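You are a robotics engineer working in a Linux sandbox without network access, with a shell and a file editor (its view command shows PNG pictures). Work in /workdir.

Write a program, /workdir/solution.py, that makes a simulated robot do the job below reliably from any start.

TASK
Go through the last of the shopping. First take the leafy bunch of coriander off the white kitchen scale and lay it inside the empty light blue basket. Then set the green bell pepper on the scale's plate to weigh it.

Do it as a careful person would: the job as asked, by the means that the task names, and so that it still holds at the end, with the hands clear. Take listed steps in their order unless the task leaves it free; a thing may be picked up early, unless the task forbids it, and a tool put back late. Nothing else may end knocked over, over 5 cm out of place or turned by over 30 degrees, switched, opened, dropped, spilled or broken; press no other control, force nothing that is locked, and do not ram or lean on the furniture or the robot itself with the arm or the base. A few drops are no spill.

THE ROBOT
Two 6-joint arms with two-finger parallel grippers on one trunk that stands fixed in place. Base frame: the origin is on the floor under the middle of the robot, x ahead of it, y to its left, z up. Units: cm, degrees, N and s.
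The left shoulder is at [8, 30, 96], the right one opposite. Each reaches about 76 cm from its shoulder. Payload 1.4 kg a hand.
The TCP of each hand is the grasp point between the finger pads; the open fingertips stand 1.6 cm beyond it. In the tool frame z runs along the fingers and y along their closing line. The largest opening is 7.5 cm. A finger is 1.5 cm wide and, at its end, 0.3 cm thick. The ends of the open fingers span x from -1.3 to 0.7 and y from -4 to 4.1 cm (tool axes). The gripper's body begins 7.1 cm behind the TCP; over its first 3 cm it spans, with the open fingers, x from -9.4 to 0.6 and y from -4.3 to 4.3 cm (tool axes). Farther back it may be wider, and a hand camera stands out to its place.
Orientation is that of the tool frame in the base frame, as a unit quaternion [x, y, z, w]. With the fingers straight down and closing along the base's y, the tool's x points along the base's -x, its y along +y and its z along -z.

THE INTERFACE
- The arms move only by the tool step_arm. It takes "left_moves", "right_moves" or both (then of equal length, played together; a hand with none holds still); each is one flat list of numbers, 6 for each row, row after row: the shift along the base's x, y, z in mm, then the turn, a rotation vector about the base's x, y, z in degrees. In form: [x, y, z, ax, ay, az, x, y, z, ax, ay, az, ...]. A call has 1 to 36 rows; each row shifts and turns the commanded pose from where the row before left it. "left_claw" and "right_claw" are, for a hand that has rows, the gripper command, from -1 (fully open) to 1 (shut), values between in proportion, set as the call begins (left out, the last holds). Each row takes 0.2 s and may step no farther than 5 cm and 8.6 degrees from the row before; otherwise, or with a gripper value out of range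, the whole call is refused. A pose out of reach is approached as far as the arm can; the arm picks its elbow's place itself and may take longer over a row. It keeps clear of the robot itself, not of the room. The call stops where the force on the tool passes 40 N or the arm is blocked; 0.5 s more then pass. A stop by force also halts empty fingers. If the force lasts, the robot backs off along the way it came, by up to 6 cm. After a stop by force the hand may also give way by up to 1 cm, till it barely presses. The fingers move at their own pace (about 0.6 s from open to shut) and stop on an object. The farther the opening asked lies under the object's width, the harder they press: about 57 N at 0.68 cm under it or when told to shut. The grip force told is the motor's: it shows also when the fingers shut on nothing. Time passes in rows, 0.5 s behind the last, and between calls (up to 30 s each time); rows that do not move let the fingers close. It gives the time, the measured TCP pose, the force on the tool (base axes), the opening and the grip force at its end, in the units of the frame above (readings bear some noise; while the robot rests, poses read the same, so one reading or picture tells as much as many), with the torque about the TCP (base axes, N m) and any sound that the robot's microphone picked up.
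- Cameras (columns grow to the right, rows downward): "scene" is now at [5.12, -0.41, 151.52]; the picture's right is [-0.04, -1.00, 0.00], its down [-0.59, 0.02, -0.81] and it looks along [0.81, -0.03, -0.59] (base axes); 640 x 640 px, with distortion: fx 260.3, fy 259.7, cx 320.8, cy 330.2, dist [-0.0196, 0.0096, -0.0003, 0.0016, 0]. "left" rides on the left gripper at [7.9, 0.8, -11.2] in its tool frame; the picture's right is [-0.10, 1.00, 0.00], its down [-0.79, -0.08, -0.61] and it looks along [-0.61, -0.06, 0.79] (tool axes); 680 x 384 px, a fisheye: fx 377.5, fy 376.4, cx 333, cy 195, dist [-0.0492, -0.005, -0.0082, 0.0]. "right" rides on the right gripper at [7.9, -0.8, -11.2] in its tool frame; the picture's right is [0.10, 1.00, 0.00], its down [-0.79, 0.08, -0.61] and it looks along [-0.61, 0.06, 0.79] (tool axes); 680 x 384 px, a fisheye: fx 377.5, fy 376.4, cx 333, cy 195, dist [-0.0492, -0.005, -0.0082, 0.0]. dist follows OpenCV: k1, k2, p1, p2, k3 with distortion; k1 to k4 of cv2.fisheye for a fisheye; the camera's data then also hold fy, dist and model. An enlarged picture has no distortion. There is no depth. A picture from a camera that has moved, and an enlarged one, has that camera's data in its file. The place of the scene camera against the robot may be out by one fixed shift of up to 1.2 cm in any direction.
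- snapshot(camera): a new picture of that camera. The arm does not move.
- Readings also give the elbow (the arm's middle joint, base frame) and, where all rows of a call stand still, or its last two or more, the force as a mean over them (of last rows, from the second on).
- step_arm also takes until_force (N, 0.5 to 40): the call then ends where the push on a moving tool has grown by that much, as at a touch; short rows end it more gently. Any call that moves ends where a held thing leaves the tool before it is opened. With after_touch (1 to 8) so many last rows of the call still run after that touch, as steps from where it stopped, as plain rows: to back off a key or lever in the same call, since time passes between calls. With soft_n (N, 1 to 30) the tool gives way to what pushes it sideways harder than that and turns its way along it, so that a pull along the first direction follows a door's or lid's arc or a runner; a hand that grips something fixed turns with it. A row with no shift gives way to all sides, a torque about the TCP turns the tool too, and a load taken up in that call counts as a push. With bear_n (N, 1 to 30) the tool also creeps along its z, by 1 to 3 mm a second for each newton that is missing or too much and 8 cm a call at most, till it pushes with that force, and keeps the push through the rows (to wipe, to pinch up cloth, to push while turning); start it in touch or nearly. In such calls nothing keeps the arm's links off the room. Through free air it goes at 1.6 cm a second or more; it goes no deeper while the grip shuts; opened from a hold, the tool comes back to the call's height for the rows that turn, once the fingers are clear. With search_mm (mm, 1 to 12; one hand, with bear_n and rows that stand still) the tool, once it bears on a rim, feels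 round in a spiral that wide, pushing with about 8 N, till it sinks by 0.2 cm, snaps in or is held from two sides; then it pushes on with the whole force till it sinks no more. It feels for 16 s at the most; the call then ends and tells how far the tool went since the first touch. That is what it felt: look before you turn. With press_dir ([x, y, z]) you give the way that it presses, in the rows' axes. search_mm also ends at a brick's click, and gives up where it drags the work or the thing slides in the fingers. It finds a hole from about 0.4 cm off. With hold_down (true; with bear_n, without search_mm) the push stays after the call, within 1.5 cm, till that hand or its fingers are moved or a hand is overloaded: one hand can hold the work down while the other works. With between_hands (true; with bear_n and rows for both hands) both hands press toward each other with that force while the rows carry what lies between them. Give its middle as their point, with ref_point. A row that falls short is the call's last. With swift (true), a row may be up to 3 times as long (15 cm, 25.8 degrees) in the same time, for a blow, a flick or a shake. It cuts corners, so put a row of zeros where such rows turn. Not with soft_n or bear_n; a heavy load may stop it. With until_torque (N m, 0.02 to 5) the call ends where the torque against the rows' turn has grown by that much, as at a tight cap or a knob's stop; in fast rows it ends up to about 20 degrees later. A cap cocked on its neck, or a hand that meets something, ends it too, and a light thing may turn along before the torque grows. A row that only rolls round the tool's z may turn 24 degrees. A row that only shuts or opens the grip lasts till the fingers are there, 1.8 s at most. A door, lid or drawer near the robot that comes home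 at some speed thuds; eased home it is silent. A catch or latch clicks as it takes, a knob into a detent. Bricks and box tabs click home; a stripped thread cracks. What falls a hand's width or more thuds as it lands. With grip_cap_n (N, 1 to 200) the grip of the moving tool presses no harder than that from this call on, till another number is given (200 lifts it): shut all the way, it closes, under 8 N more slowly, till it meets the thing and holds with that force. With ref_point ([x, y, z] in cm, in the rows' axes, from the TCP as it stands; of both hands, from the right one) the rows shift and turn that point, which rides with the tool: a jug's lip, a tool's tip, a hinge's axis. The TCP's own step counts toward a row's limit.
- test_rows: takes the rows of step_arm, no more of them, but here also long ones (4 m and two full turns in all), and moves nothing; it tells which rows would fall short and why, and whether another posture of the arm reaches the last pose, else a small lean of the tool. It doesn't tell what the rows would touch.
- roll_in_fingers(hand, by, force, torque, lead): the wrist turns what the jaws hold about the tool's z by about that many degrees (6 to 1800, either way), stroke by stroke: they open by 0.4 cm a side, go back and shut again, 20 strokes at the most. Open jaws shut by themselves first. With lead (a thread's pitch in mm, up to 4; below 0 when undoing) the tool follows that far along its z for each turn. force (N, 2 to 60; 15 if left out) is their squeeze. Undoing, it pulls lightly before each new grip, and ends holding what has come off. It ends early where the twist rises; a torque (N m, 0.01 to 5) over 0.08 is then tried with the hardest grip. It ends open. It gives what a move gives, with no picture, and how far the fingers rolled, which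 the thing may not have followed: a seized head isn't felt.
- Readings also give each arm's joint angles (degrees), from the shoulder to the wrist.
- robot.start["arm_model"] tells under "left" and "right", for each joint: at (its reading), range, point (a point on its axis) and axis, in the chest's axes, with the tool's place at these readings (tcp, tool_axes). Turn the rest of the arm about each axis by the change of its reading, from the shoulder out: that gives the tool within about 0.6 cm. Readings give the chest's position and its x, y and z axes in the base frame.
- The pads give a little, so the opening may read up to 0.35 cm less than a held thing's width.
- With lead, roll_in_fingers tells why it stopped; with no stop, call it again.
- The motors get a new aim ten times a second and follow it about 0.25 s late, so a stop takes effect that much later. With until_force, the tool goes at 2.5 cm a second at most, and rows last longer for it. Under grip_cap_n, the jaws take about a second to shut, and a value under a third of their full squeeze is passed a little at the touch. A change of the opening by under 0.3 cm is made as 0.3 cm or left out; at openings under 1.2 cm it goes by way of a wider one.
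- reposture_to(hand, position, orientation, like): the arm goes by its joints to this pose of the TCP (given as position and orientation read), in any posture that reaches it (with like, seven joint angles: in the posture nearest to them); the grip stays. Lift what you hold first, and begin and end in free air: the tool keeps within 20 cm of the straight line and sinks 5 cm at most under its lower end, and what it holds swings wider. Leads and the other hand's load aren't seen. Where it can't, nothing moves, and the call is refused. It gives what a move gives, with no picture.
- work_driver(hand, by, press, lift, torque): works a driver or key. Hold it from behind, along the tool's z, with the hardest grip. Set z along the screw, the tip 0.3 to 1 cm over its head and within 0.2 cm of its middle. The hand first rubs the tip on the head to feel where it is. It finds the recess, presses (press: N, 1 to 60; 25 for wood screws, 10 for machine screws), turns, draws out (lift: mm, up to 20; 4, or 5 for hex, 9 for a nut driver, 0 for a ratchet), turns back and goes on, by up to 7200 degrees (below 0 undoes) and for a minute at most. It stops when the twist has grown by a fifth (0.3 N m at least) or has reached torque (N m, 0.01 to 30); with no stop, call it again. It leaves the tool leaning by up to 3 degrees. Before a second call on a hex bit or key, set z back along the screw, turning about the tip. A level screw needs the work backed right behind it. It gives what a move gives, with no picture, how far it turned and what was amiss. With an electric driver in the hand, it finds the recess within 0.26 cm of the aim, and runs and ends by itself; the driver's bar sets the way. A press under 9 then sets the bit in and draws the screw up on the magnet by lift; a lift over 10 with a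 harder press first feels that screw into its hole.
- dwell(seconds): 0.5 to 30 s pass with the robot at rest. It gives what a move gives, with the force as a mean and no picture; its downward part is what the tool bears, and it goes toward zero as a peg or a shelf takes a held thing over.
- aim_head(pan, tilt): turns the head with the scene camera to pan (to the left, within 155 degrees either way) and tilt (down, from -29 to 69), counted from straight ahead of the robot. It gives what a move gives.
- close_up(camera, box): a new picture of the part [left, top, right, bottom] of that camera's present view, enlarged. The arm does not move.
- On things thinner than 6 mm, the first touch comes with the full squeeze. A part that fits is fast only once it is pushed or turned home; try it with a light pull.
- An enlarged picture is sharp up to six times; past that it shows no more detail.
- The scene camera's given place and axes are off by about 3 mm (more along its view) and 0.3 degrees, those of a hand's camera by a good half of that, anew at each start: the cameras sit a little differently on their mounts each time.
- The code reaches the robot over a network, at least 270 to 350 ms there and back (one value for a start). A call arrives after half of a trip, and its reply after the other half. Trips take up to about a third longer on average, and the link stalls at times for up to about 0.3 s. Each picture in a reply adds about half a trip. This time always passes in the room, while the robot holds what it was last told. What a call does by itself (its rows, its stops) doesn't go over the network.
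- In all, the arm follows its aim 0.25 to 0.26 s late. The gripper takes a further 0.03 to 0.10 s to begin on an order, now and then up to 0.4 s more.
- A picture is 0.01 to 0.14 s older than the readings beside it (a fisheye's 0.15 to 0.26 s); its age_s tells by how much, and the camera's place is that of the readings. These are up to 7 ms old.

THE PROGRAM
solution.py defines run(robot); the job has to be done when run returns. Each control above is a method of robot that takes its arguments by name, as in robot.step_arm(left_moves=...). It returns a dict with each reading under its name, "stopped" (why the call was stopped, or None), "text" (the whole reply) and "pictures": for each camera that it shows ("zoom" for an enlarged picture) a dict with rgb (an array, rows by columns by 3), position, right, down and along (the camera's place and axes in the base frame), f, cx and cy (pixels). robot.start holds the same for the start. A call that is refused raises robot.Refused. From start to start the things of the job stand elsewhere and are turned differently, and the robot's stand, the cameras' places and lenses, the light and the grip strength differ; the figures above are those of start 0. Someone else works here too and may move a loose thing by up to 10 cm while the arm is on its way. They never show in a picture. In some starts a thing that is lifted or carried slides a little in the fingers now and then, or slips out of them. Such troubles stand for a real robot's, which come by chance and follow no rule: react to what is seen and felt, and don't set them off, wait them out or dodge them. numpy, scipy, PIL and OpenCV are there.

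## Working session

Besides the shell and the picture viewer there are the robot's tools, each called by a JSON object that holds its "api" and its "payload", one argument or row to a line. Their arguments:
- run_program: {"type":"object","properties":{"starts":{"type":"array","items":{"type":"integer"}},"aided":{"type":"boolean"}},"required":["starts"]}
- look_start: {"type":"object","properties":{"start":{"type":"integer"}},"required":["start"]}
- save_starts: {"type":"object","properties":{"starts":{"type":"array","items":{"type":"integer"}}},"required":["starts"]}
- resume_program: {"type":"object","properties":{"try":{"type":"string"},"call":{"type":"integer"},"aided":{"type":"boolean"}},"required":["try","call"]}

Start 0 reads:
t: 0.0
left_position: [39.87, 30.09, 88.49]
left_orientation: [0.0, 1.0, -0.002, 0.004]
left_wrist_force: [-0.4, 0.2, 0.3]
left_moment: [-0.04, 0.01, -0.01]
left_finger_gap: 7.49
left_grip_force: 0.0
left_joint angles: [-0.3, 26.7, 0.0, 93.2, 59.7, 89.7, -0.2]
left_elbow: [19.9, 30.09, 119.61]
right_position: [30.55, -30.01, 88.41]
right_orientation: [-0.003, 1.0, -0.003, -0.001]
right_wrist_force: [-0.5, -0.1, 0.3]
right_moment: [-0.02, 0.0, 0.0]
right_finger_gap: 7.49
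right_grip_force: 0.1
right_joint angles: [0.2, 8.1, 0.0, 118.3, 53.7, 90.3, -0.1]
right_elbow: [11.7, -30.01, 122.08]
chest position: [0.0, -0.0, 95.99]
chest axes: [[1.0, 0.0, 0.0], [0.0, 1.0, 0.0], [0.0, 0.0, 1.0]]
head pan, tilt: [-2.4, 36.0]
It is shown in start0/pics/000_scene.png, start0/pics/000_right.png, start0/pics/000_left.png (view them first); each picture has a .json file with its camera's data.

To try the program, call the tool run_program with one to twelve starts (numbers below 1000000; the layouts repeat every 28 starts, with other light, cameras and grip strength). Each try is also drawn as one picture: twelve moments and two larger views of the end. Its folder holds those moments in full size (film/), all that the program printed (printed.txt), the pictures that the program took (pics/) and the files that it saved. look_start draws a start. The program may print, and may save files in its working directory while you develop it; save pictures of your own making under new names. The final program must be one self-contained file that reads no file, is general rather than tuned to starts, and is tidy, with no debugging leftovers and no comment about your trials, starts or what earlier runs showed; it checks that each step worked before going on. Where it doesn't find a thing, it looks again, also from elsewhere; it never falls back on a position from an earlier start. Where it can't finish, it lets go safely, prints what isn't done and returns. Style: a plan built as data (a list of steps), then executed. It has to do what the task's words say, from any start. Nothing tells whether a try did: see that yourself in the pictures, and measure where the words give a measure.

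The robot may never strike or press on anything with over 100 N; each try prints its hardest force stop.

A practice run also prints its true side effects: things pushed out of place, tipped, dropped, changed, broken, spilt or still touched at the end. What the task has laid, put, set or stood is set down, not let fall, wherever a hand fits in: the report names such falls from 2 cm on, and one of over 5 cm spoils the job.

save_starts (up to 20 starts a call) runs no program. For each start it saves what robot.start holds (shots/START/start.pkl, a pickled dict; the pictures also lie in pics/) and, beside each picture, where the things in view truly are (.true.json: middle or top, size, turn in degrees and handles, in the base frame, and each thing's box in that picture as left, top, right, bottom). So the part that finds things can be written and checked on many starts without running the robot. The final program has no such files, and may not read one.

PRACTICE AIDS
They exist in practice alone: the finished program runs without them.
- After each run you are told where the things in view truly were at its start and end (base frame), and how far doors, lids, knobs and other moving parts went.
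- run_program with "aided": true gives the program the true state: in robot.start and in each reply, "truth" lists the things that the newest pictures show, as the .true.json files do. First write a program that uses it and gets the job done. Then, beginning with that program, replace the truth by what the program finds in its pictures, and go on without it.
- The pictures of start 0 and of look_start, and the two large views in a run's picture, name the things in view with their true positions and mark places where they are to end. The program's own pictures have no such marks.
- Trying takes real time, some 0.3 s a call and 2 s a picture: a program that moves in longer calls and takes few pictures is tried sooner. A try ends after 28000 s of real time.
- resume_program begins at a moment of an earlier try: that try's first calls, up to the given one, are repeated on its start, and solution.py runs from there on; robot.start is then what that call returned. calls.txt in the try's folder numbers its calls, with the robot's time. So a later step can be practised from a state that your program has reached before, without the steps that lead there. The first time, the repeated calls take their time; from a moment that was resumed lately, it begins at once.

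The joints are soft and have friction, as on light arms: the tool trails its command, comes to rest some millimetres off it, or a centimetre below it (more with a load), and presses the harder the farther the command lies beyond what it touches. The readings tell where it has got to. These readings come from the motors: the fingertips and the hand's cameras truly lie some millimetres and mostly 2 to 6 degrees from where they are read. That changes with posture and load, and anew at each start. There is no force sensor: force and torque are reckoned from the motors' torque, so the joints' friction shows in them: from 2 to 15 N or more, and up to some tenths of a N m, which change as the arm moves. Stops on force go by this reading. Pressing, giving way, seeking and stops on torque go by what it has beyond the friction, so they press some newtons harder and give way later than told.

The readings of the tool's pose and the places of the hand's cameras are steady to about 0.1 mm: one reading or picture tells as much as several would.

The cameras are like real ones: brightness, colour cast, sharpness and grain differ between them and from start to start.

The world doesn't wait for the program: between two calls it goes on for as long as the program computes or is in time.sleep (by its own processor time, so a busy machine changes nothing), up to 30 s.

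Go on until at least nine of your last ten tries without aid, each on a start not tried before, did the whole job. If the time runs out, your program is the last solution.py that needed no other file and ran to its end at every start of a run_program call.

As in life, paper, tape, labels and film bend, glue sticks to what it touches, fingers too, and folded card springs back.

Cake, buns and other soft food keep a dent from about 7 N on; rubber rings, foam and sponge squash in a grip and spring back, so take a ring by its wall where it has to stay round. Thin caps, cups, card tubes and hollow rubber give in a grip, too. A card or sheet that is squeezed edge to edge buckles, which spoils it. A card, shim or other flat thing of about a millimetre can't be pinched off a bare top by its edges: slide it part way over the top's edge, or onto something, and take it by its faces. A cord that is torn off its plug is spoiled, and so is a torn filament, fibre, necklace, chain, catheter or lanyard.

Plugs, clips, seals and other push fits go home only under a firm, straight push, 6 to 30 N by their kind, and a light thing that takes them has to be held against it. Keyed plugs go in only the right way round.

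```bash
cd /workdir; ls -laR . | head -50; cat start0/pics/*.json; nproc; free -g; python3 -V; pip list 2>/dev/null
```

```text
.:
total 16
drwxr-xr-x  4 agent agent 4096 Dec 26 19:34 .
drwxr-xr-x 22 root  root  4096 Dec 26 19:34 ..
drwxr-xr-x  2 agent agent 4096 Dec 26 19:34 pics
drwxr-xr-x  3 agent agent 4096 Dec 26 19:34 start0

./pics:
total 8
drwxr-xr-x 2 agent agent 4096 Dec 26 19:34 .
drwxr-xr-x 4 agent agent 4096 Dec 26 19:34 ..

./start0:
total 12
drwxr-xr-x 3 agent agent 4096 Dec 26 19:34 .
drwxr-xr-x 4 agent agent 4096 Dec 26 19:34 ..
drwxr-xr-x 2 agent agent 4096 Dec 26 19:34 pics

./start0/pics:
total 1256
drwxr-xr-x 2 agent agent   4096 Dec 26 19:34 .
drwxr-xr-x 3 agent agent   4096 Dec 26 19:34 ..
-rw-r--r-- 1 agent agent    268 Jan  1  1970 000_left.json
-rw-r--r-- 1 agent agent 294311 Jan  1  1970 000_left.png
-rw-r--r-- 1 agent agent    270 Jan  1  1970 000_right.json
-rw-r--r-- 1 agent agent 323259 Jan  1  1970 000_right.png
-rw-r--r-- 1 agent agent    274 Jan  1  1970 000_scene.json
-rw-r--r-- 1 agent agent 646197 Jan  1  1970 000_scene.png
{"position": [32.0, 30.82, 99.7], "right": [0.098, 0.9952, -0.0041], "down": [0.7821, -0.0744, 0.6187], "along": [0.6154, -0.0638, -0.7856], "f": 377.5, "cx": 333.0, "cy": 195.0, "fy": 376.4, "dist": [-0.0492, -0.005, -0.0082, 0.0], "model": "fisheye", "age_s": 0.209}{"position": [22.79, -30.74, 99.65], "right": [-0.1036, 0.9946, -0.0058], "down": [0.787, 0.0855, 0.6109], "along": [0.6082, 0.0587, -0.7916], "f": 377.5, "cx": 333.0, "cy": 195.0, "fy": 376.4, "dist": [-0.0492, -0.005, -0.0082, 0.0], "model": "fisheye", "age_s": 0.158}{"position": [5.12, -0.41, 151.52], "right": [-0.042, -0.9991, 0.0], "down": [-0.5874, 0.0247, -0.8089], "along": [0.8082, -0.0339, -0.5879], "f": 260.3, "cx": 320.8, "cy": 330.2, "fy":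 259.7, "dist": [-0.0196, 0.0096, -0.0003, 0.0016, 0], "model": "radial", "age_s": 0.083}2
               total        used        free      shared  buff/cache   available
Mem:               3           0           3           0           0           3
Swap:              0           0           0
Python 3.13.15
```

View /workdir/start0/pics/000_scene.png

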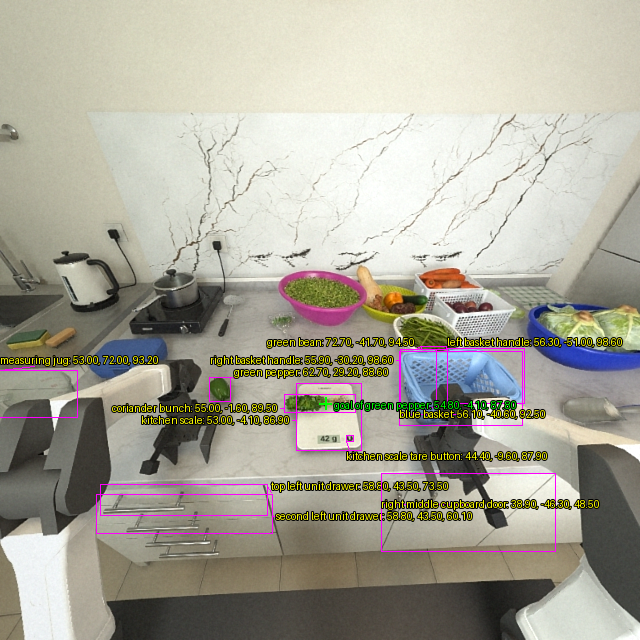

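View /workdir/start0/pics/000_right.png

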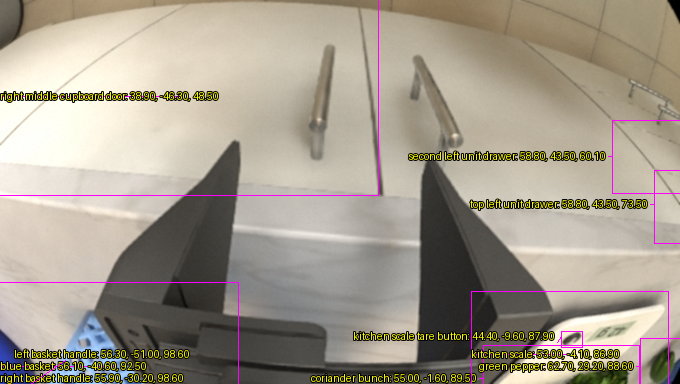

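View /workdir/start0/pics/000_left.png

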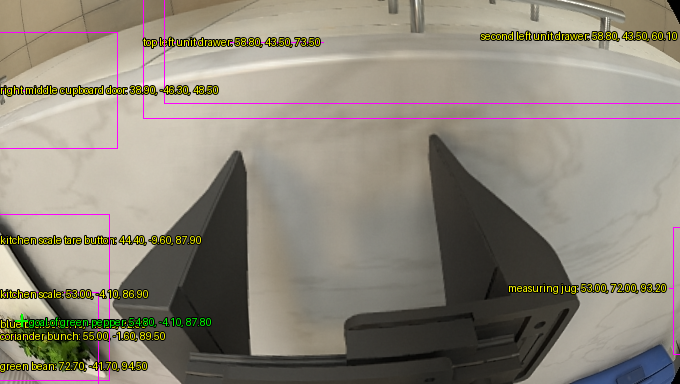

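{"api": "save_starts", "payload": {
  "starts": [0,1,2,3,4,5,6,7,8,9,10,11,12,13]
}}

```text
shots/0: start.pkl, pics/000_scene.true.json, pics/000_right.true.json, pics/000_left.true.json
shots/1: start.pkl, pics/000_scene.true.json, pics/000_right.true.json, pics/000_left.true.json
shots/2: start.pkl, pics/000_scene.true.json, pics/000_right.true.json, pics/000_left.true.json
shots/3: start.pkl, pics/000_scene.true.json, pics/000_right.true.json, pics/000_left.true.json
shots/4: start.pkl, pics/000_scene.true.json, pics/000_right.true.json, pics/000_left.true.json
shots/5: start.pkl, pics/000_scene.true.json, pics/000_right.true.json, pics/000_left.true.json
shots/6: start.pkl, pics/000_scene.true.json, pics/000_right.true.json, pics/000_left.true.json
shots/7: start.pkl, pics/000_scene.true.json, pics/000_right.true.json, pics/000_left.true.json
shots/8: start.pkl, pics/000_scene.true.json, pics/000_right.true.json, pics/000_left.true.json
shots/9: start.pkl, pics/000_scene.true.json, pics/000_right.true.json, pics/000_left.true.json
shots/10: start.pkl, pics/000_scene.true.json, pics/000_right.true.json, pics/000_left.true.json
shots/11: start.pkl, pics/000_scene.true.json, pics/000_right.true.json, pics/000_left.true.json
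shots/12: start.pkl, pics/000_scene.true.json, pics/000_right.true.json, pics/000_left.true.json
shots/13: start.pkl, pics/000_scene.true.json, pics/000_right.true.json, pics/000_left.true.json
```

```bash
cd /workdir; ls -R shots | head -40; python3 -c "import numpy, scipy, cv2, PIL; print(numpy.__version__, scipy.__version__, cv2.__version__, PIL.__version__)"; python3 -c "import sklearn" ; python3 -c "import torch"; python3 -c "import matplotlib"; which gcc
```

```text
shots:
0
1
10
11
12
13
2
3
4
5
6
7
8
9

shots/0:
pics
start.pkl

shots/0/pics:
000_left.json
000_left.png
000_left.true.json
000_right.json
000_right.png
000_right.true.json
000_scene.json
000_scene.png
000_scene.true.json

shots/1:
pics
start.pkl

shots/1/pics:
000_left.json
000_left.png
000_left.true.json
000_right.json
2.3.5 1.16.1 4.12.0 12.3.0Traceback (most recent call last):
  File "<string>", line 1, in <module>
    import sklearn
ModuleNotFoundError: No module named 'sklearn'
Traceback (most recent call last):
  File "<string>", line 1, in <module>
    import torch
ModuleNotFoundError: No module named 'torch'
Traceback (most recent call last):
  File "<string>", line 1, in <module>
    import matplotlib
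ModuleNotFoundError: No module named 'matplotlib'
which: no gcc in (/usr/local/sbin:/usr/local/bin:/usr/sbin:/usr/bin:/sbin:/bin)
```

{"api": "save_starts", "payload": {
  "starts": [14,15,16,17,18,19,20,21,22,23,24,25,26,27]
}}

```text
shots/14: start.pkl, pics/000_scene.true.json, pics/000_right.true.json, pics/000_left.true.json
shots/15: start.pkl, pics/000_scene.true.json, pics/000_right.true.json, pics/000_left.true.json
shots/16: start.pkl, pics/000_scene.true.json, pics/000_right.true.json, pics/000_left.true.json
shots/17: start.pkl, pics/000_scene.true.json, pics/000_right.true.json, pics/000_left.true.json
shots/18: start.pkl, pics/000_scene.true.json, pics/000_right.true.json, pics/000_left.true.json
shots/19: start.pkl, pics/000_scene.true.json, pics/000_right.true.json, pics/000_left.true.json
shots/20: start.pkl, pics/000_scene.true.json, pics/000_right.true.json, pics/000_left.true.json
start 21: the simulator could not run this start; take another
shots/22: start.pkl, pics/000_scene.true.json, pics/000_right.true.json, pics/000_left.true.json
shots/23: start.pkl, pics/000_scene.true.json, pics/000_right.true.json, pics/000_left.true.json
shots/24: start.pkl, pics/000_scene.true.json, pics/000_right.true.json, pics/000_left.true.json
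shots/25: start.pkl, pics/000_scene.true.json, pics/000_right.true.json, pics/000_left.true.json
shots/26: start.pkl, pics/000_scene.true.json, pics/000_right.true.json, pics/000_left.true.json
shots/27: start.pkl, pics/000_scene.true.json, pics/000_right.true.json, pics/000_left.true.json
```

```bash
cd /workdir; cat shots/0/pics/000_scene.true.json; python3 -c "
import pickle
s=pickle.load(open('shots/0/start.pkl','rb'))
for k,v in s.items():
    if k=='pictures':
        for c,p in v.items(): print(c,{a:(b if a!='rgb' else b.shape) for a,b in p.items()})
    else: print(k,repr(v))
"
```

```text
{"time_s": 0.0, "things": [{"name": "coriander bunch", "centre": [55.0, -1.6, 89.5], "size": [19.2, 4.1, 3.4], "yaw": -90.0, "tilt": 1, "foot_top_z": [87.6, 91.3], "box": [284, 394, 355, 412]}, {"name": "green pepper", "centre": [62.7, 29.2, 88.6], "size": [9.1, 5.5, 5.4], "yaw": 37.0, "tilt": 20, "foot_top_z": [84.5, 92.7], "box": [209, 377, 230, 401]}, {"name": "kitchen scale pan", "top": [54.8, -4.1, 87.8], "size": [14.6, 14.0], "yaw": -90.0}, {"name": "kitchen scale tare button", "centre": [44.4, -9.6, 87.9], "handles": [[44.4, -9.6, 88.1]], "moves": "slides", "axis": [0.0, 0.0, -1.0], "now": -0.0, "shut_open": [0.0, 0.2], "box": [346, 435, 353, 441]}, {"name": "right basket handle", "centre": [55.9, -30.2, 98.6], "handles": [[55.9, -26.2, 98.6]], "moves": "turns", "axis": [1.0, 0.02, 0.0], "pivot": [56.1, -38.1, 98.6], "now": -0.0, "shut_open": [0.0, 100.0], "box": [400, 349, 436, 407]}, {"name": "top left unit drawer", "centre": [58.8, 43.5, 73.5], "handles": [[34.2, 43.5, 75.1]], "moves": "slides", "axis": [-1.0, 0.0, 0.0], "now": 0.0, "shut_open": [0.0, 47.5], "box": [100, 484, 267, 515]}, {"name": "blue basket", "centre": [56.1, -40.6, 92.5], "size": [28.8, 21.0, 13.0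], "yaw": 91.0, "tilt": 0, "foot_top_z": [86.0, 99.0], "box": [399, 351, 522, 425]}, {"name": "kitchen scale", "centre": [53.0, -4.1, 86.9], "size": [17.0, 22.0, 1.8], "yaw": -90.0, "tilt": 0, "foot_top_z": [86.0, 87.8], "box": [296, 383, 361, 450]}, {"name": "left basket handle", "centre": [56.3, -51.0, 98.6], "handles": [[56.3, -55.0, 98.6]], "moves": "turns", "axis": [-1.0, -0.02, 0.0], "pivot": [56.1, -43.1, 98.6], "now": -0.0, "shut_open": [0.0, 100.0], "box": [447, 348, 524, 403]}, {"name": "second left unit drawer", "centre": [58.8, 43.5, 60.1], "handles": [[34.2, 43.5, 61.7]], "moves": "slides", "axis": [-1.0, 0.0, 0.0], "now": 0.0, "shut_open": [0.0, 47.5], "box": [96, 494, 272, 533]}, {"name": "measuring jug", "centre": [53.0, 72.0, 93.2], "size": [17.3, 12.0, 14.5], "yaw": 110.0, "tilt": 0, "foot_top_z": [86.0, 100.5], "handles": [[50.3, 79.6, 94.0]], "box": [-9, 370, 77, 417]}, {"name": "right middle cupboard door", "centre": [38.9, -46.3, 48.5], "handles": [[34.2, -31.1, 69.6]], "moves": "turns", "axis": [0.0, 0.0, 1.0], "pivot": [38.0, -66.2, 48.4], "now": 0.0, "shut_open": [0.0, 108.0], "box": [381, 473, 555, 551]}, {"name": "green bean", "centre": [72.7, -41.7, 94.5], "size": [8.5, 1.4, 1.4], "yaw": -103.0, "tilt": 54, "foot_top_z": [93.1, 96.0], "box": [421, 346, 446, 349]}]}stopped None
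text 't: 0.0\nleft_position: [39.87, 30.09, 88.49]\nleft_orientation: [0.0, 1.0, -0.002, 0.004]\nleft_wrist_force: [-0.4, 0.2, 0.3]\nleft_moment: [-0.04, 0.01, -0.01]\nleft_finger_gap: 7.49\nleft_grip_force: 0.0\nleft_joint angles: [-0.3, 26.7, 0.0, 93.2, 59.7, 89.7, -0.2]\nleft_elbow: [19.9, 30.09, 119.61]\nright_position: [30.55, -30.01, 88.41]\nright_orientation: [-0.003, 1.0, -0.003, -0.001]\nright_wrist_force: [-0.5, -0.1, 0.3]\nright_moment: [-0.02, 0.0, 0.0]\nright_finger_gap: 7.49\nright_grip_force: 0.1\nright_joint angles: [0.2, 8.1, 0.0, 118.3, 53.7, 90.3, -0.1]\nright_elbow: [11.7, -30.01, 122.08]\nchest position: [0.0, -0.0, 95.99]\nchest axes: [[1.0, 0.0, 0.0], [0.0, 1.0, 0.0], [0.0, 0.0, 1.0]]\nhead pan, tilt: [-2.4, 36.0]'
t 0.0
left_position [39.87, 30.09, 88.49]
left_orientation [0.0, 1.0, -0.002, 0.004]
left_wrist_force [-0.4, 0.2, 0.3]
left_moment [-0.04, 0.01, -0.01]
left_finger_gap 7.49
left_grip_force 0.0
left_joint angles [-0.3, 26.7, 0.0, 93.2, 59.7, 89.7, -0.2]
left_elbow [19.9, 30.09, 119.61]
right_position [30.55, -30.01, 88.41]
right_orientation [-0.003, 1.0, -0.003, -0.001]
right_wrist_force [-0.5, -0.1, 0.3]
right_moment [-0.02, 0.0, 0.0]
right_finger_gap 7.49
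right_grip_force 0.1
right_joint angles [0.2, 8.1, 0.0, 118.3, 53.7, 90.3, -0.1]
right_elbow [11.7, -30.01, 122.08]
chest position [0.0, -0.0, 95.99]
chest axes [[1.0, 0.0, 0.0], [0.0, 1.0, 0.0], [0.0, 0.0, 1.0]]
head pan, tilt [-2.4, 36.0]
scene {'position': array([  5.12,  -0.41, 151.52]), 'right': array([-0.042 , -0.9991,  0.    ]), 'down': array([-0.5874,  0.0247, -0.8089]), 'along': array([ 0.8082, -0.0339, -0.5879]), 'f': 260.3, 'cx': 320.8, 'cy': 330.2, 'fy': 259.7, 'dist': array([-0.0196,  0.0096, -0.0003,  0.0016,  0.    ]), 'model': 'radial', 'age_s': 0.083, 'rgb': (640, 640, 3)}
right {'position': array([ 22.79, -30.74,  99.65]), 'right': array([-0.1036,  0.9946, -0.0058]), 'down': array([0.787 , 0.0855, 0.6109]), 'along': array([ 0.6082,  0.0587, -0.7916]), 'f': 377.5, 'cx': 333.0, 'cy': 195.0, 'fy': 376.4, 'dist': array([-0.0492, -0.005 , -0.0082,  0.    ]), 'model': 'fisheye', 'age_s': 0.158, 'rgb': (384, 680, 3)}
left {'position': array([32.  , 30.82, 99.7 ]), 'right': array([ 0.098 ,  0.9952, -0.0041]), 'down': array([ 0.7821, -0.0744,  0.6187]), 'along': array([ 0.6154, -0.0638, -0.7856]), 'f': 377.5, 'cx': 333.0, 'cy': 195.0, 'fy': 376.4, 'dist': array([-0.0492, -0.005 , -0.0082,  0.    ]), 'model': 'fisheye', 'age_s': 0.209, 'rgb': (384, 680, 3)}
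arm_model {'left': {'at': [-0.26, 26.72, 0.0, 93.21, 59.7, 89.72, -0.22], 'range': [[-148.0, 173.0], [-88.0, 118.0], [0.0, 0.0], [2.0, 175.0], [-88.0, 88.0], [2.0, 178.0], [-118.0, 118.0]], 'point': [[6.0, 30.0, -4.09], [8.0, 30.01, 0.0], [8.0, 30.01, 0.0], [19.87, 30.06, 23.58], [44.1, 30.17, 16.55], [48.09, 30.19, 9.18], [44.17, 30.15, 5.62]], 'axis': [[0.0, 0.0, -1.0], [-0.0045, 1.0, 0.0], [0.0, 0.0, 0.0], [-0.0045, 1.0, 0.0], [-0.0045, 1.0, 0.0], [1.0, 0.0045, 0.0064], [-0.0065, 0.0048, 1.0]], 'slides': [False, False, False, False, False, False, False], 'tcp': [39.85, 30.09, -7.5], 'tool_axes': [[-1.0, -0.0007, -0.0064], [-0.0006, 1.0, -0.0048], [0.0065, -0.0048, -1.0]]}, 'right': {'at': [0.24, 8.07, 0.0, 118.35, 53.7, 90.32, -0.15], 'range': [[-148.0, 173.0], [-88.0, 118.0], [0.0, 0.0], [2.0, 175.0], [-88.0, 88.0], [2.0, 178.0], [-118.0, 118.0]], 'point': [[6.0, -30.0, -4.09], [8.0, -29.99, 0.0], [8.0, -29.99, 0.0], [11.71, -29.97, 26.14], [34.98, -29.87, 16.42], [38.92, -29.86, 9.01], [34.96, -29.9, 5.49]], 'axis': [[0.0, 0.0, 1.0], [-0.0043, 1.0, 0.0], [0.0, 0.0, 0.0], [-0.0043, 1.0, 0.0], [-0.0043, 1.0, 0.0], [-1.0, -0.0043, 0.0022], [-0.0021, -0.0056, -1.0]], 'slides': [False, False, False, False, False, False, False], 'tcp': [30.53, -30.0, -7.6], 'tool_axes': [[-1.0, -0.0069, 0.0022], [-0.0069, 1.0, -0.0056], [-0.0021, -0.0056, -1.0]]}}
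```

```bash
cd /workdir; cat > summ.py <<'E'
import json,pickle,glob,os,sys
ids=sorted(int(os.path.basename(p)) for p in glob.glob('shots/*'))
names={}
for i in ids:
    if not os.path.exists(f'shots/{i}/start.pkl'): continue
    s=pickle.load(open(f'shots/{i}/start.pkl','rb'))
    T={}
    for c in ['scene','left','right']:
        for t in json.load(open(f'shots/{i}/pics/000_{c}.true.json'))['things']:
            T.setdefault(t['name'],t)
    print(i,'L',s['left_position'],'R',s['right_position'],s['head pan, tilt'],s['pictures']['scene']['position'],s['pictures']['scene']['f'], s['chest position'])
    for n in ['coriander bunch','green pepper','kitchen scale','kitchen scale pan','blue basket']:
        t=T.get(n)
        if t: print('    ',n,t.get('centre',t.get('top')),t['size'],t['yaw'],t.get('tilt'),t.get('foot_top_z'))
        else: print('    ',n,'MISSING')
    print('     ',[n for n in T if n not in ['coriander bunch','green pepper','kitchen scale','kitchen scale pan','blue basket'] and 'drawer' not in n and 'door' not in n and 'handle' not in n and 'tare' not in n])
E
python3 summ.py
```

```text
0 L [39.87, 30.09, 88.49] R [30.55, -30.01, 88.41] [-2.4, 36.0] [  5.12  -0.41 151.52] 260.3 [0.0, -0.0, 95.99]
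     coriander bunch [55.0, -1.6, 89.5] [19.2, 4.1, 3.4] -90.0 1 [87.6, 91.3]
     green pepper [62.7, 29.2, 88.6] [9.1, 5.5, 5.4] 37.0 20 [84.5, 92.7]
     kitchen scale [53.0, -4.1, 86.9] [17.0, 22.0, 1.8] -90.0 0 [86.0, 87.8]
     kitchen scale pan [54.8, -4.1, 87.8] [14.6, 14.0] -90.0 None None
     blue basket [56.1, -40.6, 92.5] [28.8, 21.0, 13.0] 91.0 0 [86.0, 99.0]
      ['measuring jug', 'green bean']
1 L [39.63, 30.09, 88.63] R [30.87, -30.0, 88.46] [-3.5, 47.6] [  4.11  -0.54 149.66] 322.9 [0.01, -0.01, 95.98]
     coriander bunch [60.0, 2.0, 89.5] [19.2, 4.1, 3.4] -90.0 1 [87.6, 91.3]
     green pepper [76.6, 17.4, 88.6] [9.1, 5.5, 5.4] -87.0 20 [84.5, 92.7]
     kitchen scale [58.0, -0.5, 86.9] [17.0, 22.0, 1.8] -90.0 0 [86.0, 87.8]
     kitchen scale pan [59.8, -0.5, 87.8] [14.6, 14.0] -90.0 None None
     blue basket [59.3, -39.5, 92.5] [28.8, 21.0, 13.0] 90.0 0 [86.0, 99.0]
      []
2 L [39.67, 30.24, 88.59] R [39.65, -30.29, 88.41] [0.7, 53.5] [3.480e+00 9.000e-02 1.488e+02] 249.3 [0.0, 0.0, 96.01]
     coriander bunch [60.0, 20.6, 89.5] [19.2, 4.1, 3.4] -90.0 1 [87.6, 91.3]
     green pepper [62.8, 44.7, 88.6] [9.1, 5.5, 5.4] -54.0 20 [84.5, 92.7]
     kitchen scale [58.0, 18.1, 86.9] [17.0, 22.0, 1.8] -90.0 0 [86.0, 87.8]
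     kitchen scale pan [59.8, 18.1, 87.8] [14.6, 14.0] -90.0 None None
     blue basket [60.7, -13.2, 92.5] [28.8, 21.0, 13.0] 111.0 0 [86.0, 99.0]
      ['measuring jug', 'green bean']
3 L [39.83, 29.84, 88.54] R [39.83, -29.95, 88.51] [-13.5, 51.9] [  3.44  -1.93 149.02] 326.2 [-0.01, 0.0, 96.0]
     coriander bunch [50.0, -10.4, 89.5] [19.2, 4.1, 3.4] -90.0 1 [87.6, 91.3]
     green pepper [43.6, 12.8, 88.6] [9.1, 5.5, 5.4] 135.0 20 [84.5, 92.7]
     kitchen scale [48.0, -12.9, 86.9] [17.0, 22.0, 1.8] -90.0 0 [86.0, 87.8]
     kitchen scale pan [49.8, -12.9, 87.8] [14.6, 14.0] -90.0 None None
     blue basket [45.0, -52.1, 92.5] [28.8, 21.0, 13.0] -11.0 0 [86.0, 99.0]
      ['green bean']
4 L [39.97, 29.83, 88.52] R [30.62, -29.91, 88.42] [-14.2, 61.6] [  2.24  -1.74 147.72] 274.6 [-0.01, -0.0, 96.01]
     coriander bunch [55.0, -7.1, 89.5] [19.2, 4.1, 3.4] -90.0 1 [87.6, 91.3]
     green pepper [58.4, 16.9, 88.6] [9.1, 5.5, 5.4] 33.0 20 [84.5, 92.7]
     kitchen scale [53.0, -9.6, 86.9] [17.0, 22.0, 1.8] -90.0 0 [86.0, 87.8]
     kitchen scale pan [54.8, -9.6, 87.8] [14.6, 14.0] -90.0 None None
     blue basket [51.1, -41.8, 92.5] [28.8, 21.0, 13.0] 68.0 0 [86.0, 99.0]
      ['measuring jug', 'freezer box lid', 'freezer box']
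5 L [39.64, 30.3, 88.56] R [30.46, -29.77, 88.43] [-10.1, 50.8] [  3.65  -1.47 149.18] 269.2 [0.0, -0.01, 95.99]
     coriander bunch [56.1, 0.5, 89.5] [19.2, 4.1, 3.4] -90.0 1 [87.6, 91.3]
     green pepper [77.6, 16.8, 88.6] [9.1, 5.5, 5.4] -157.0 20 [84.5, 92.7]
     kitchen scale [54.1, -2.0, 86.9] [17.0, 22.0, 1.8] -90.0 0 [86.0, 87.8]
     kitchen scale pan [55.9, -2.0, 87.8] [14.6, 14.0] -90.0 None None
     blue basket [55.6, -27.3, 92.5] [28.8, 21.0, 13.0] -96.0 0 [86.0, 99.0]
      ['measuring jug']
6 L [39.63, 30.12, 88.63] R [37.8, -40.92, 88.53] [4.9, 56.2] [  3.13   0.65 148.42] 321.0 [-0.01, 0.01, 96.01]
     coriander bunch [55.0, 9.4, 89.5] [19.2, 4.1, 3.4] -90.0 1 [87.6, 91.3]
     green pepper [53.2, 36.6, 88.6] [9.1, 5.5, 5.4] 24.0 20 [84.5, 92.7]
     kitchen scale [53.0, 6.9, 86.9] [17.0, 22.0, 1.8] -90.0 0 [86.0, 87.8]
     kitchen scale pan [54.8, 6.9, 87.8] [14.6, 14.0] -90.0 None None
     blue basket [48.8, -24.4, 86.4] [21.4, 13.6] -13.0 None None
      ['green bean', 'measuring jug']
7 L [39.96, 30.26, 89.38] R [47.63, -44.56, 89.32] [-5.0, 57.7] [  2.93  -0.66 148.22] 266.3 [-0.01, 0.01, 96.0]
     coriander bunch [44.1, 5.5, 89.5] [19.2, 4.1, 3.4] -90.0 1 [87.6, 91.3]
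     green pepper [61.3, 18.8, 88.6] [9.1, 5.5, 5.4] -18.0 20 [84.5, 92.7]
     kitchen scale MISSING
     kitchen scale pan [43.9, 3.0, 87.8] [14.6, 14.0] -90.0 None None
     blue basket [44.5, -28.6, 86.4] [21.4, 13.6] -172.0 None None
      ['green bean']
8 L [39.34, 30.28, 88.92] R [30.66, -30.06, 88.46] [-2.2, 54.1] [  3.41  -0.31 148.71] 331.2 [0.0, 0.0, 96.02]
     coriander bunch [55.0, 9.1, 89.5] [19.2, 4.1, 3.4] -90.0 1 [87.6, 91.3]
     green pepper [66.6, 34.9, 88.6] [9.1, 5.5, 5.4] 7.0 20 [84.5, 92.7]
     kitchen scale [53.0, 6.6, 86.9] [17.0, 22.0, 1.8] -90.0 0 [86.0, 87.8]
     kitchen scale pan [54.8, 6.6, 87.8] [14.6, 14.0] -90.0 None None
     blue basket [52.5, -29.1, 92.5] [28.8, 21.0, 13.0] 83.0 0 [86.0, 99.0]
      ['measuring jug', 'mortar', 'green bean']
9 L [39.72, 30.29, 88.73] R [39.86, -30.23, 88.57] [3.4, 57.1] [  3.03   0.45 148.3 ] 286.7 [-0.0, -0.02, 96.01]
     coriander bunch [55.0, 19.0, 89.5] [19.2, 4.1, 3.4] -90.0 1 [87.6, 91.3]
     green pepper [65.7, 40.6, 88.6] [9.1, 5.5, 5.4] 121.0 20 [84.5, 92.7]
     kitchen scale [53.0, 16.5, 86.9] [17.0, 22.0, 1.8] -90.0 0 [86.0, 87.8]
     kitchen scale pan [54.8, 16.5, 87.8] [14.6, 14.0] -90.0 None None
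     blue basket [57.1, -13.3, 86.4] [21.4, 13.6] -179.0 None None
      ['green bean', 'measuring jug']
10 L [30.65, 30.21, 88.66] R [39.93, -30.31, 88.58] [4.2, 49.1] [  3.94   0.62 149.42] 341.0 [0.0, -0.01, 96.0]
     coriander bunch [50.0, 29.3, 89.5] [19.2, 4.1, 3.4] -90.0 1 [87.6, 91.3]
     green pepper [71.0, 45.2, 88.6] [9.1, 5.5, 5.4] 107.0 20 [84.5, 92.7]
     kitchen scale [48.0, 26.8, 86.9] [17.0, 22.0, 1.8] -90.0 0 [86.0, 87.8]
     kitchen scale pan [49.8, 26.8, 87.8] [14.6, 14.0] -90.0 None None
     blue basket [49.5, -10.0, 86.4] [21.4, 13.6] 33.0 None None
      ['green bean']
11 L [30.57, 30.22, 103.32] R [23.67, -46.34, 103.52] [-10.0, 45.8] [  4.17  -1.55 149.93] 349.2 [-0.01, -0.01, 95.99]
     coriander bunch [53.3, 5.5, 89.5] [19.2, 4.1, 3.4] -90.0 1 [87.6, 91.3]
     green pepper [55.1, 21.6, 88.6] [9.1, 5.5, 5.4] 140.0 20 [84.5, 92.7]
     kitchen scale [51.3, 3.0, 86.9] [17.0, 22.0, 1.8] -90.0 0 [86.0, 87.8]
     kitchen scale pan [53.1, 3.0, 87.8] [14.6, 14.0] -90.0 None None
     blue basket [47.2, -34.0, 86.4] [21.4, 13.6] -87.0 None None
      ['measuring jug', 'green bean']
12 L [39.41, 29.98, 88.91] R [39.86, -29.96, 88.56] [9.1, 55.7] [  3.11   1.25 148.48] 324.7 [-0.0, -0.02, 95.99]
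     coriander bunch [60.0, 23.5, 89.5] [19.2, 4.1, 3.4] -90.0 1 [87.6, 91.3]
     green pepper [62.1, 52.5, 88.6] [9.1, 5.5, 5.4] 11.0 20 [84.5, 92.7]
     kitchen scale [58.0, 21.0, 86.9] [17.0, 22.0, 1.8] -90.0 0 [86.0, 87.8]
     kitchen scale pan [59.8, 21.0, 87.8] [14.6, 14.0] -90.0 None None
     blue basket [62.1, -10.9, 86.4] [21.4, 13.6] -19.0 None None
      ['green bean', 'measuring jug']
13 L [39.34, 29.98, 89.29] R [39.64, -30.15, 88.43] [8.7, 55.4] [  3.16   1.18 148.53] 306.7 [0.01, 0.01, 96.0]
     coriander bunch [60.0, 11.7, 89.5] [19.2, 4.1, 3.4] -90.0 1 [87.6, 91.3]
     green pepper [70.1, 39.7, 88.6] [9.1, 5.5, 5.4] 57.0 20 [84.5, 92.7]
     kitchen scale [58.0, 9.2, 86.9] [17.0, 22.0, 1.8] -90.0 0 [86.0, 87.8]
     kitchen scale pan [59.8, 9.2, 87.8] [14.6, 14.0] -90.0 None None
     blue basket [64.0, -14.3, 92.5] [28.8, 21.0, 13.0] -11.0 0 [86.0, 99.0]
      ['green bean', 'measuring jug']
14 L [39.83, 29.94, 88.53] R [30.02, -24.48, 88.42] [-10.7, 59.0] [  2.67  -1.37 148.05] 309.7 [-0.01, 0.01, 95.99]
     coriander bunch [50.0, -6.7, 89.5] [19.2, 4.1, 3.4] -90.0 1 [87.6, 91.3]
     green pepper [63.9, 20.7, 88.6] [9.1, 5.5, 5.4] -57.0 20 [84.5, 92.7]
     kitchen scale [48.0, -9.2, 86.9] [17.0, 22.0, 1.8] -90.0 0 [86.0, 87.8]
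     kitchen scale pan [49.8, -9.2, 87.8] [14.6, 14.0] -90.0 None None
     blue basket [47.3, -46.3, 92.5] [28.8, 21.0, 13.0] 97.0 0 [86.0, 99.0]
      ['green bean', 'measuring jug']
15 L [39.76, 29.69, 88.49] R [30.66, -29.98, 88.42] [-6.8, 55.1] [  3.22  -0.93 148.56] 338.6 [-0.01, 0.01, 96.0]
     coriander bunch [55.0, -5.9, 89.5] [19.2, 4.1, 3.4] -90.0 1 [87.6, 91.3]
     green pepper [48.1, 17.9, 88.6] [9.1, 5.5, 5.4] 35.0 20 [84.5, 92.7]
     kitchen scale [53.0, -8.4, 86.9] [17.0, 22.0, 1.8] -90.0 0 [86.0, 87.8]
     kitchen scale pan [54.8, -8.4, 87.8] [14.6, 14.0] -90.0 None None
     blue basket [49.5, -45.0, 92.5] [28.8, 21.0, 13.0] 71.0 0 [86.0, 99.0]
      ['measuring jug', 'freezer box lid', 'freezer box']
16 L [39.78, 30.28, 88.48] R [48.4, -19.54, 88.48] [-9.3, 46.2] [  4.15  -1.43 149.86] 304.3 [0.03, -0.0, 96.01]
     coriander bunch [50.0, -0.7, 89.5] [19.2, 4.1, 3.4] -90.0 1 [87.6, 91.3]
     green pepper [59.3, 28.7, 88.6] [9.1, 5.5, 5.4] -178.0 20 [84.5, 92.7]
     kitchen scale [48.0, -3.2, 86.9] [17.0, 22.0, 1.8] -90.0 0 [86.0, 87.8]
     kitchen scale pan [49.8, -3.2, 87.8] [14.6, 14.0] -90.0 None None
     blue basket [45.1, -37.7, 92.5] [28.8, 21.0, 13.0] -7.0 0 [86.0, 99.0]
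      ['green bean']
17 L [39.45, 30.33, 88.86] R [39.65, -29.85, 88.54] [11.3, 49.7] [  3.73   1.66 149.34] 324.9 [-0.0, -0.01, 96.0]
     coriander bunch [55.0, 27.0, 89.5] [19.2, 4.1, 3.4] -90.0 1 [87.6, 91.3]
     green pepper [55.1, 46.8, 88.6] [9.1, 5.5, 5.4] -173.0 20 [84.5, 92.7]
     kitchen scale [53.0, 24.5, 86.9] [17.0, 22.0, 1.8] -90.0 0 [86.0, 87.8]
     kitchen scale pan [54.8, 24.5, 87.8] [14.6, 14.0] -90.0 None None
     blue basket [59.5, -5.2, 86.4] [21.4, 13.6] 112.0 None None
      ['green bean']
18 L [30.54, 30.01, 103.31] R [23.72, -46.31, 103.44] [3.2, 54.5] [  3.34   0.45 148.65] 305.8 [-0.0, 0.0, 95.99]
     coriander bunch [50.0, 12.1, 89.5] [19.2, 4.1, 3.4] -90.0 1 [87.6, 91.3]
     green pepper [45.4, 40.5, 88.6] [9.1, 5.5, 5.4] 60.0 20 [84.5, 92.7]
     kitchen scale [48.0, 9.6, 86.9] [17.0, 22.0, 1.8] -90.0 0 [86.0, 87.8]
     kitchen scale pan [49.8, 9.6, 87.8] [14.6, 14.0] -90.0 None None
     blue basket [47.6, -30.8, 92.5] [28.8, 21.0, 13.0] -98.0 0 [86.0, 99.0]
      ['measuring jug']
19 L [39.66, 30.09, 88.58] R [30.62, -30.02, 88.44] [0.9, 52.3] [3.6200e+00 1.3000e-01 1.4897e+02] 289.3 [-0.01, -0.01, 96.0]
     coriander bunch [60.0, 13.4, 89.5] [19.2, 4.1, 3.4] -90.0 1 [87.6, 91.3]
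     green pepper [61.2, 39.7, 88.6] [9.1, 5.5, 5.4] -74.0 20 [84.5, 92.7]
     kitchen scale [58.0, 10.9, 86.9] [17.0, 22.0, 1.8] -90.0 0 [86.0, 87.8]
     kitchen scale pan [59.8, 10.9, 87.8] [14.6, 14.0] -90.0 None None
     blue basket [51.5, -29.1, 92.5] [28.8, 21.0, 13.0] 89.0 0 [86.0, 99.0]
      ['measuring jug']
20 L [39.6, 30.31, 88.85] R [39.73, -29.98, 88.45] [16.2, 46.9] [  3.85   2.44 149.77] 319.2 [-0.01, -0.0, 96.0]
     coriander bunch [60.0, 20.9, 89.5] [19.2, 4.1, 3.4] -90.0 1 [87.6, 91.3]
     green pepper [66.8, 52.3, 88.6] [9.1, 5.5, 5.4] 143.0 20 [84.5, 92.7]
     kitchen scale [58.0, 18.4, 86.9] [17.0, 22.0, 1.8] -90.0 0 [86.0, 87.8]
     kitchen scale pan [59.8, 18.4, 87.8] [14.6, 14.0] -90.0 None None
     blue basket [57.6, -11.3, 86.4] [21.4, 13.6] -11.0 None None
      ['green bean']
22 L [39.78, 29.74, 88.64] R [39.77, -30.02, 88.57] [1.8, 39.1] [  4.89   0.3  151.01] 267.1 [-0.01, 0.0, 96.0]
     coriander bunch [60.0, 15.1, 89.5] [19.2, 4.1, 3.4] -90.0 1 [87.6, 91.3]
     green pepper [67.2, 40.2, 88.6] [9.1, 5.5, 5.4] -135.0 20 [84.5, 92.7]
     kitchen scale [58.0, 12.6, 86.9] [17.0, 22.0, 1.8] -90.0 0 [86.0, 87.8]
     kitchen scale pan [59.8, 12.6, 87.8] [14.6, 14.0] -90.0 None None
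     blue basket [65.3, -14.4, 86.4] [21.4, 13.6] -141.0 None None
      ['measuring jug', 'green bean']
23 L [39.79, 29.98, 88.67] R [37.83, -41.15, 88.54] [-5.7, 48.0] [  4.04  -0.86 149.59] 350.1 [0.0, -0.01, 95.99]
     coriander bunch [55.0, -1.7, 89.5] [19.2, 4.1, 3.4] -90.0 1 [87.6, 91.3]
     green pepper [59.1, 23.0, 88.6] [9.1, 5.5, 5.4] 177.0 20 [84.5, 92.7]
     kitchen scale [53.0, -4.2, 86.9] [17.0, 22.0, 1.8] -90.0 0 [86.0, 87.8]
     kitchen scale pan [54.8, -4.2, 87.8] [14.6, 14.0] -90.0 None None
     blue basket [46.6, -25.0, 86.4] [21.4, 13.6] 180.0 None None
      ['green bean', 'measuring jug']
24 L [39.38, 30.06, 88.71] R [39.89, -30.05, 88.62] [9.6, 44.2] [  4.33   1.5  150.18] 328.2 [0.01, -0.01, 95.96]
     coriander bunch [55.0, 27.5, 89.5] [19.2, 4.1, 3.4] -90.0 1 [87.6, 91.3]
     green pepper [66.9, 46.2, 88.6] [9.1, 5.5, 5.4] -55.0 20 [84.5, 92.7]
     kitchen scale [53.0, 25.0, 86.9] [17.0, 22.0, 1.8] -90.0 0 [86.0, 87.8]
     kitchen scale pan [54.8, 25.0, 87.8] [14.6, 14.0] -90.0 None None
     blue basket [58.0, -13.9, 86.4] [21.4, 13.6] 179.0 None None
      ['green bean']
25 L [39.81, 29.94, 88.71] R [39.97, -30.0, 88.64] [3.6, 40.6] [  4.76   0.6  150.76] 346.2 [0.01, -0.0, 95.99]
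     coriander bunch [55.0, 15.7, 89.5] [19.2, 4.1, 3.4] -90.0 1 [87.6, 91.3]
     green pepper [65.3, 30.1, 88.6] [9.1, 5.5, 5.4] 42.0 20 [84.5, 92.7]
     kitchen scale [53.0, 13.2, 86.9] [17.0, 22.0, 1.8] -90.0 0 [86.0, 87.8]
     kitchen scale pan [54.8, 13.2, 87.8] [14.6, 14.0] -90.0 None None
     blue basket [58.1, -10.3, 86.4] [21.4, 13.6] 6.0 None None
      ['measuring jug', 'green bean']
26 L [39.81, 29.95, 88.76] R [39.95, -30.21, 88.68] [-7.6, 63.3] [  2.15  -0.9  147.51] 306.1 [-0.0, -0.01, 96.0]
     coriander bunch [48.7, 5.5, 89.5] [19.2, 4.1, 3.4] -90.0 1 [87.6, 91.3]
     green pepper [53.5, 25.2, 88.6] [9.1, 5.5, 5.4] 105.0 20 [84.5, 92.7]
     kitchen scale [46.7, 3.0, 86.9] [17.0, 22.0, 1.8] -90.0 0 [86.0, 87.8]
     kitchen scale pan [48.5, 3.0, 87.8] [14.6, 14.0] -90.0 None None
     blue basket [45.9, -31.0, 86.4] [21.4, 13.6] -86.0 None None
      ['green bean', 'measuring jug']
27 L [39.89, 30.21, 88.95] R [40.21, -29.89, 88.85] [-3.7, 56.1] [  3.15  -0.5  148.43] 257.3 [0.0, -0.0, 96.01]
     coriander bunch [50.0, 10.4, 89.5] [19.2, 4.1, 3.4] -90.0 1 [87.6, 91.3]
     green pepper [65.2, 22.5, 88.6] [9.1, 5.5, 5.4] 114.0 20 [84.5, 92.7]
     kitchen scale [48.0, 7.9, 86.9] [17.0, 22.0, 1.8] -90.0 0 [86.0, 87.8]
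     kitchen scale pan [49.8, 7.9, 87.8] [14.6, 14.0] -90.0 None None
     blue basket [44.0, -28.0, 92.5] [28.8, 21.0, 13.0] 89.0 0 [86.0, 99.0]
      ['green bean', 'measuring jug']
```

```bash
cd /workdir; mkdir -p view; python3 -c "
from PIL import Image, ImageDraw
import os
ids=[i for i in range(28) if os.path.exists(f'shots/{i}/start.pkl')]
for k in range(0,len(ids),9):
    M=Image.new('RGB',(1920,3*400))
    for j,i in enumerate(ids[k:k+9]):
        im=Image.open(f'shots/{i}/pics/000_scene.png').crop((0,180,640,580))
        ImageDraw.Draw(im).text((5,5),str(i),fill=(255,0,0))
        M.paste(im,((j%3)*640,(j//3)*400))
    M.save(f'view/m{k//9}.png')
"
```

```text
(no output)
```

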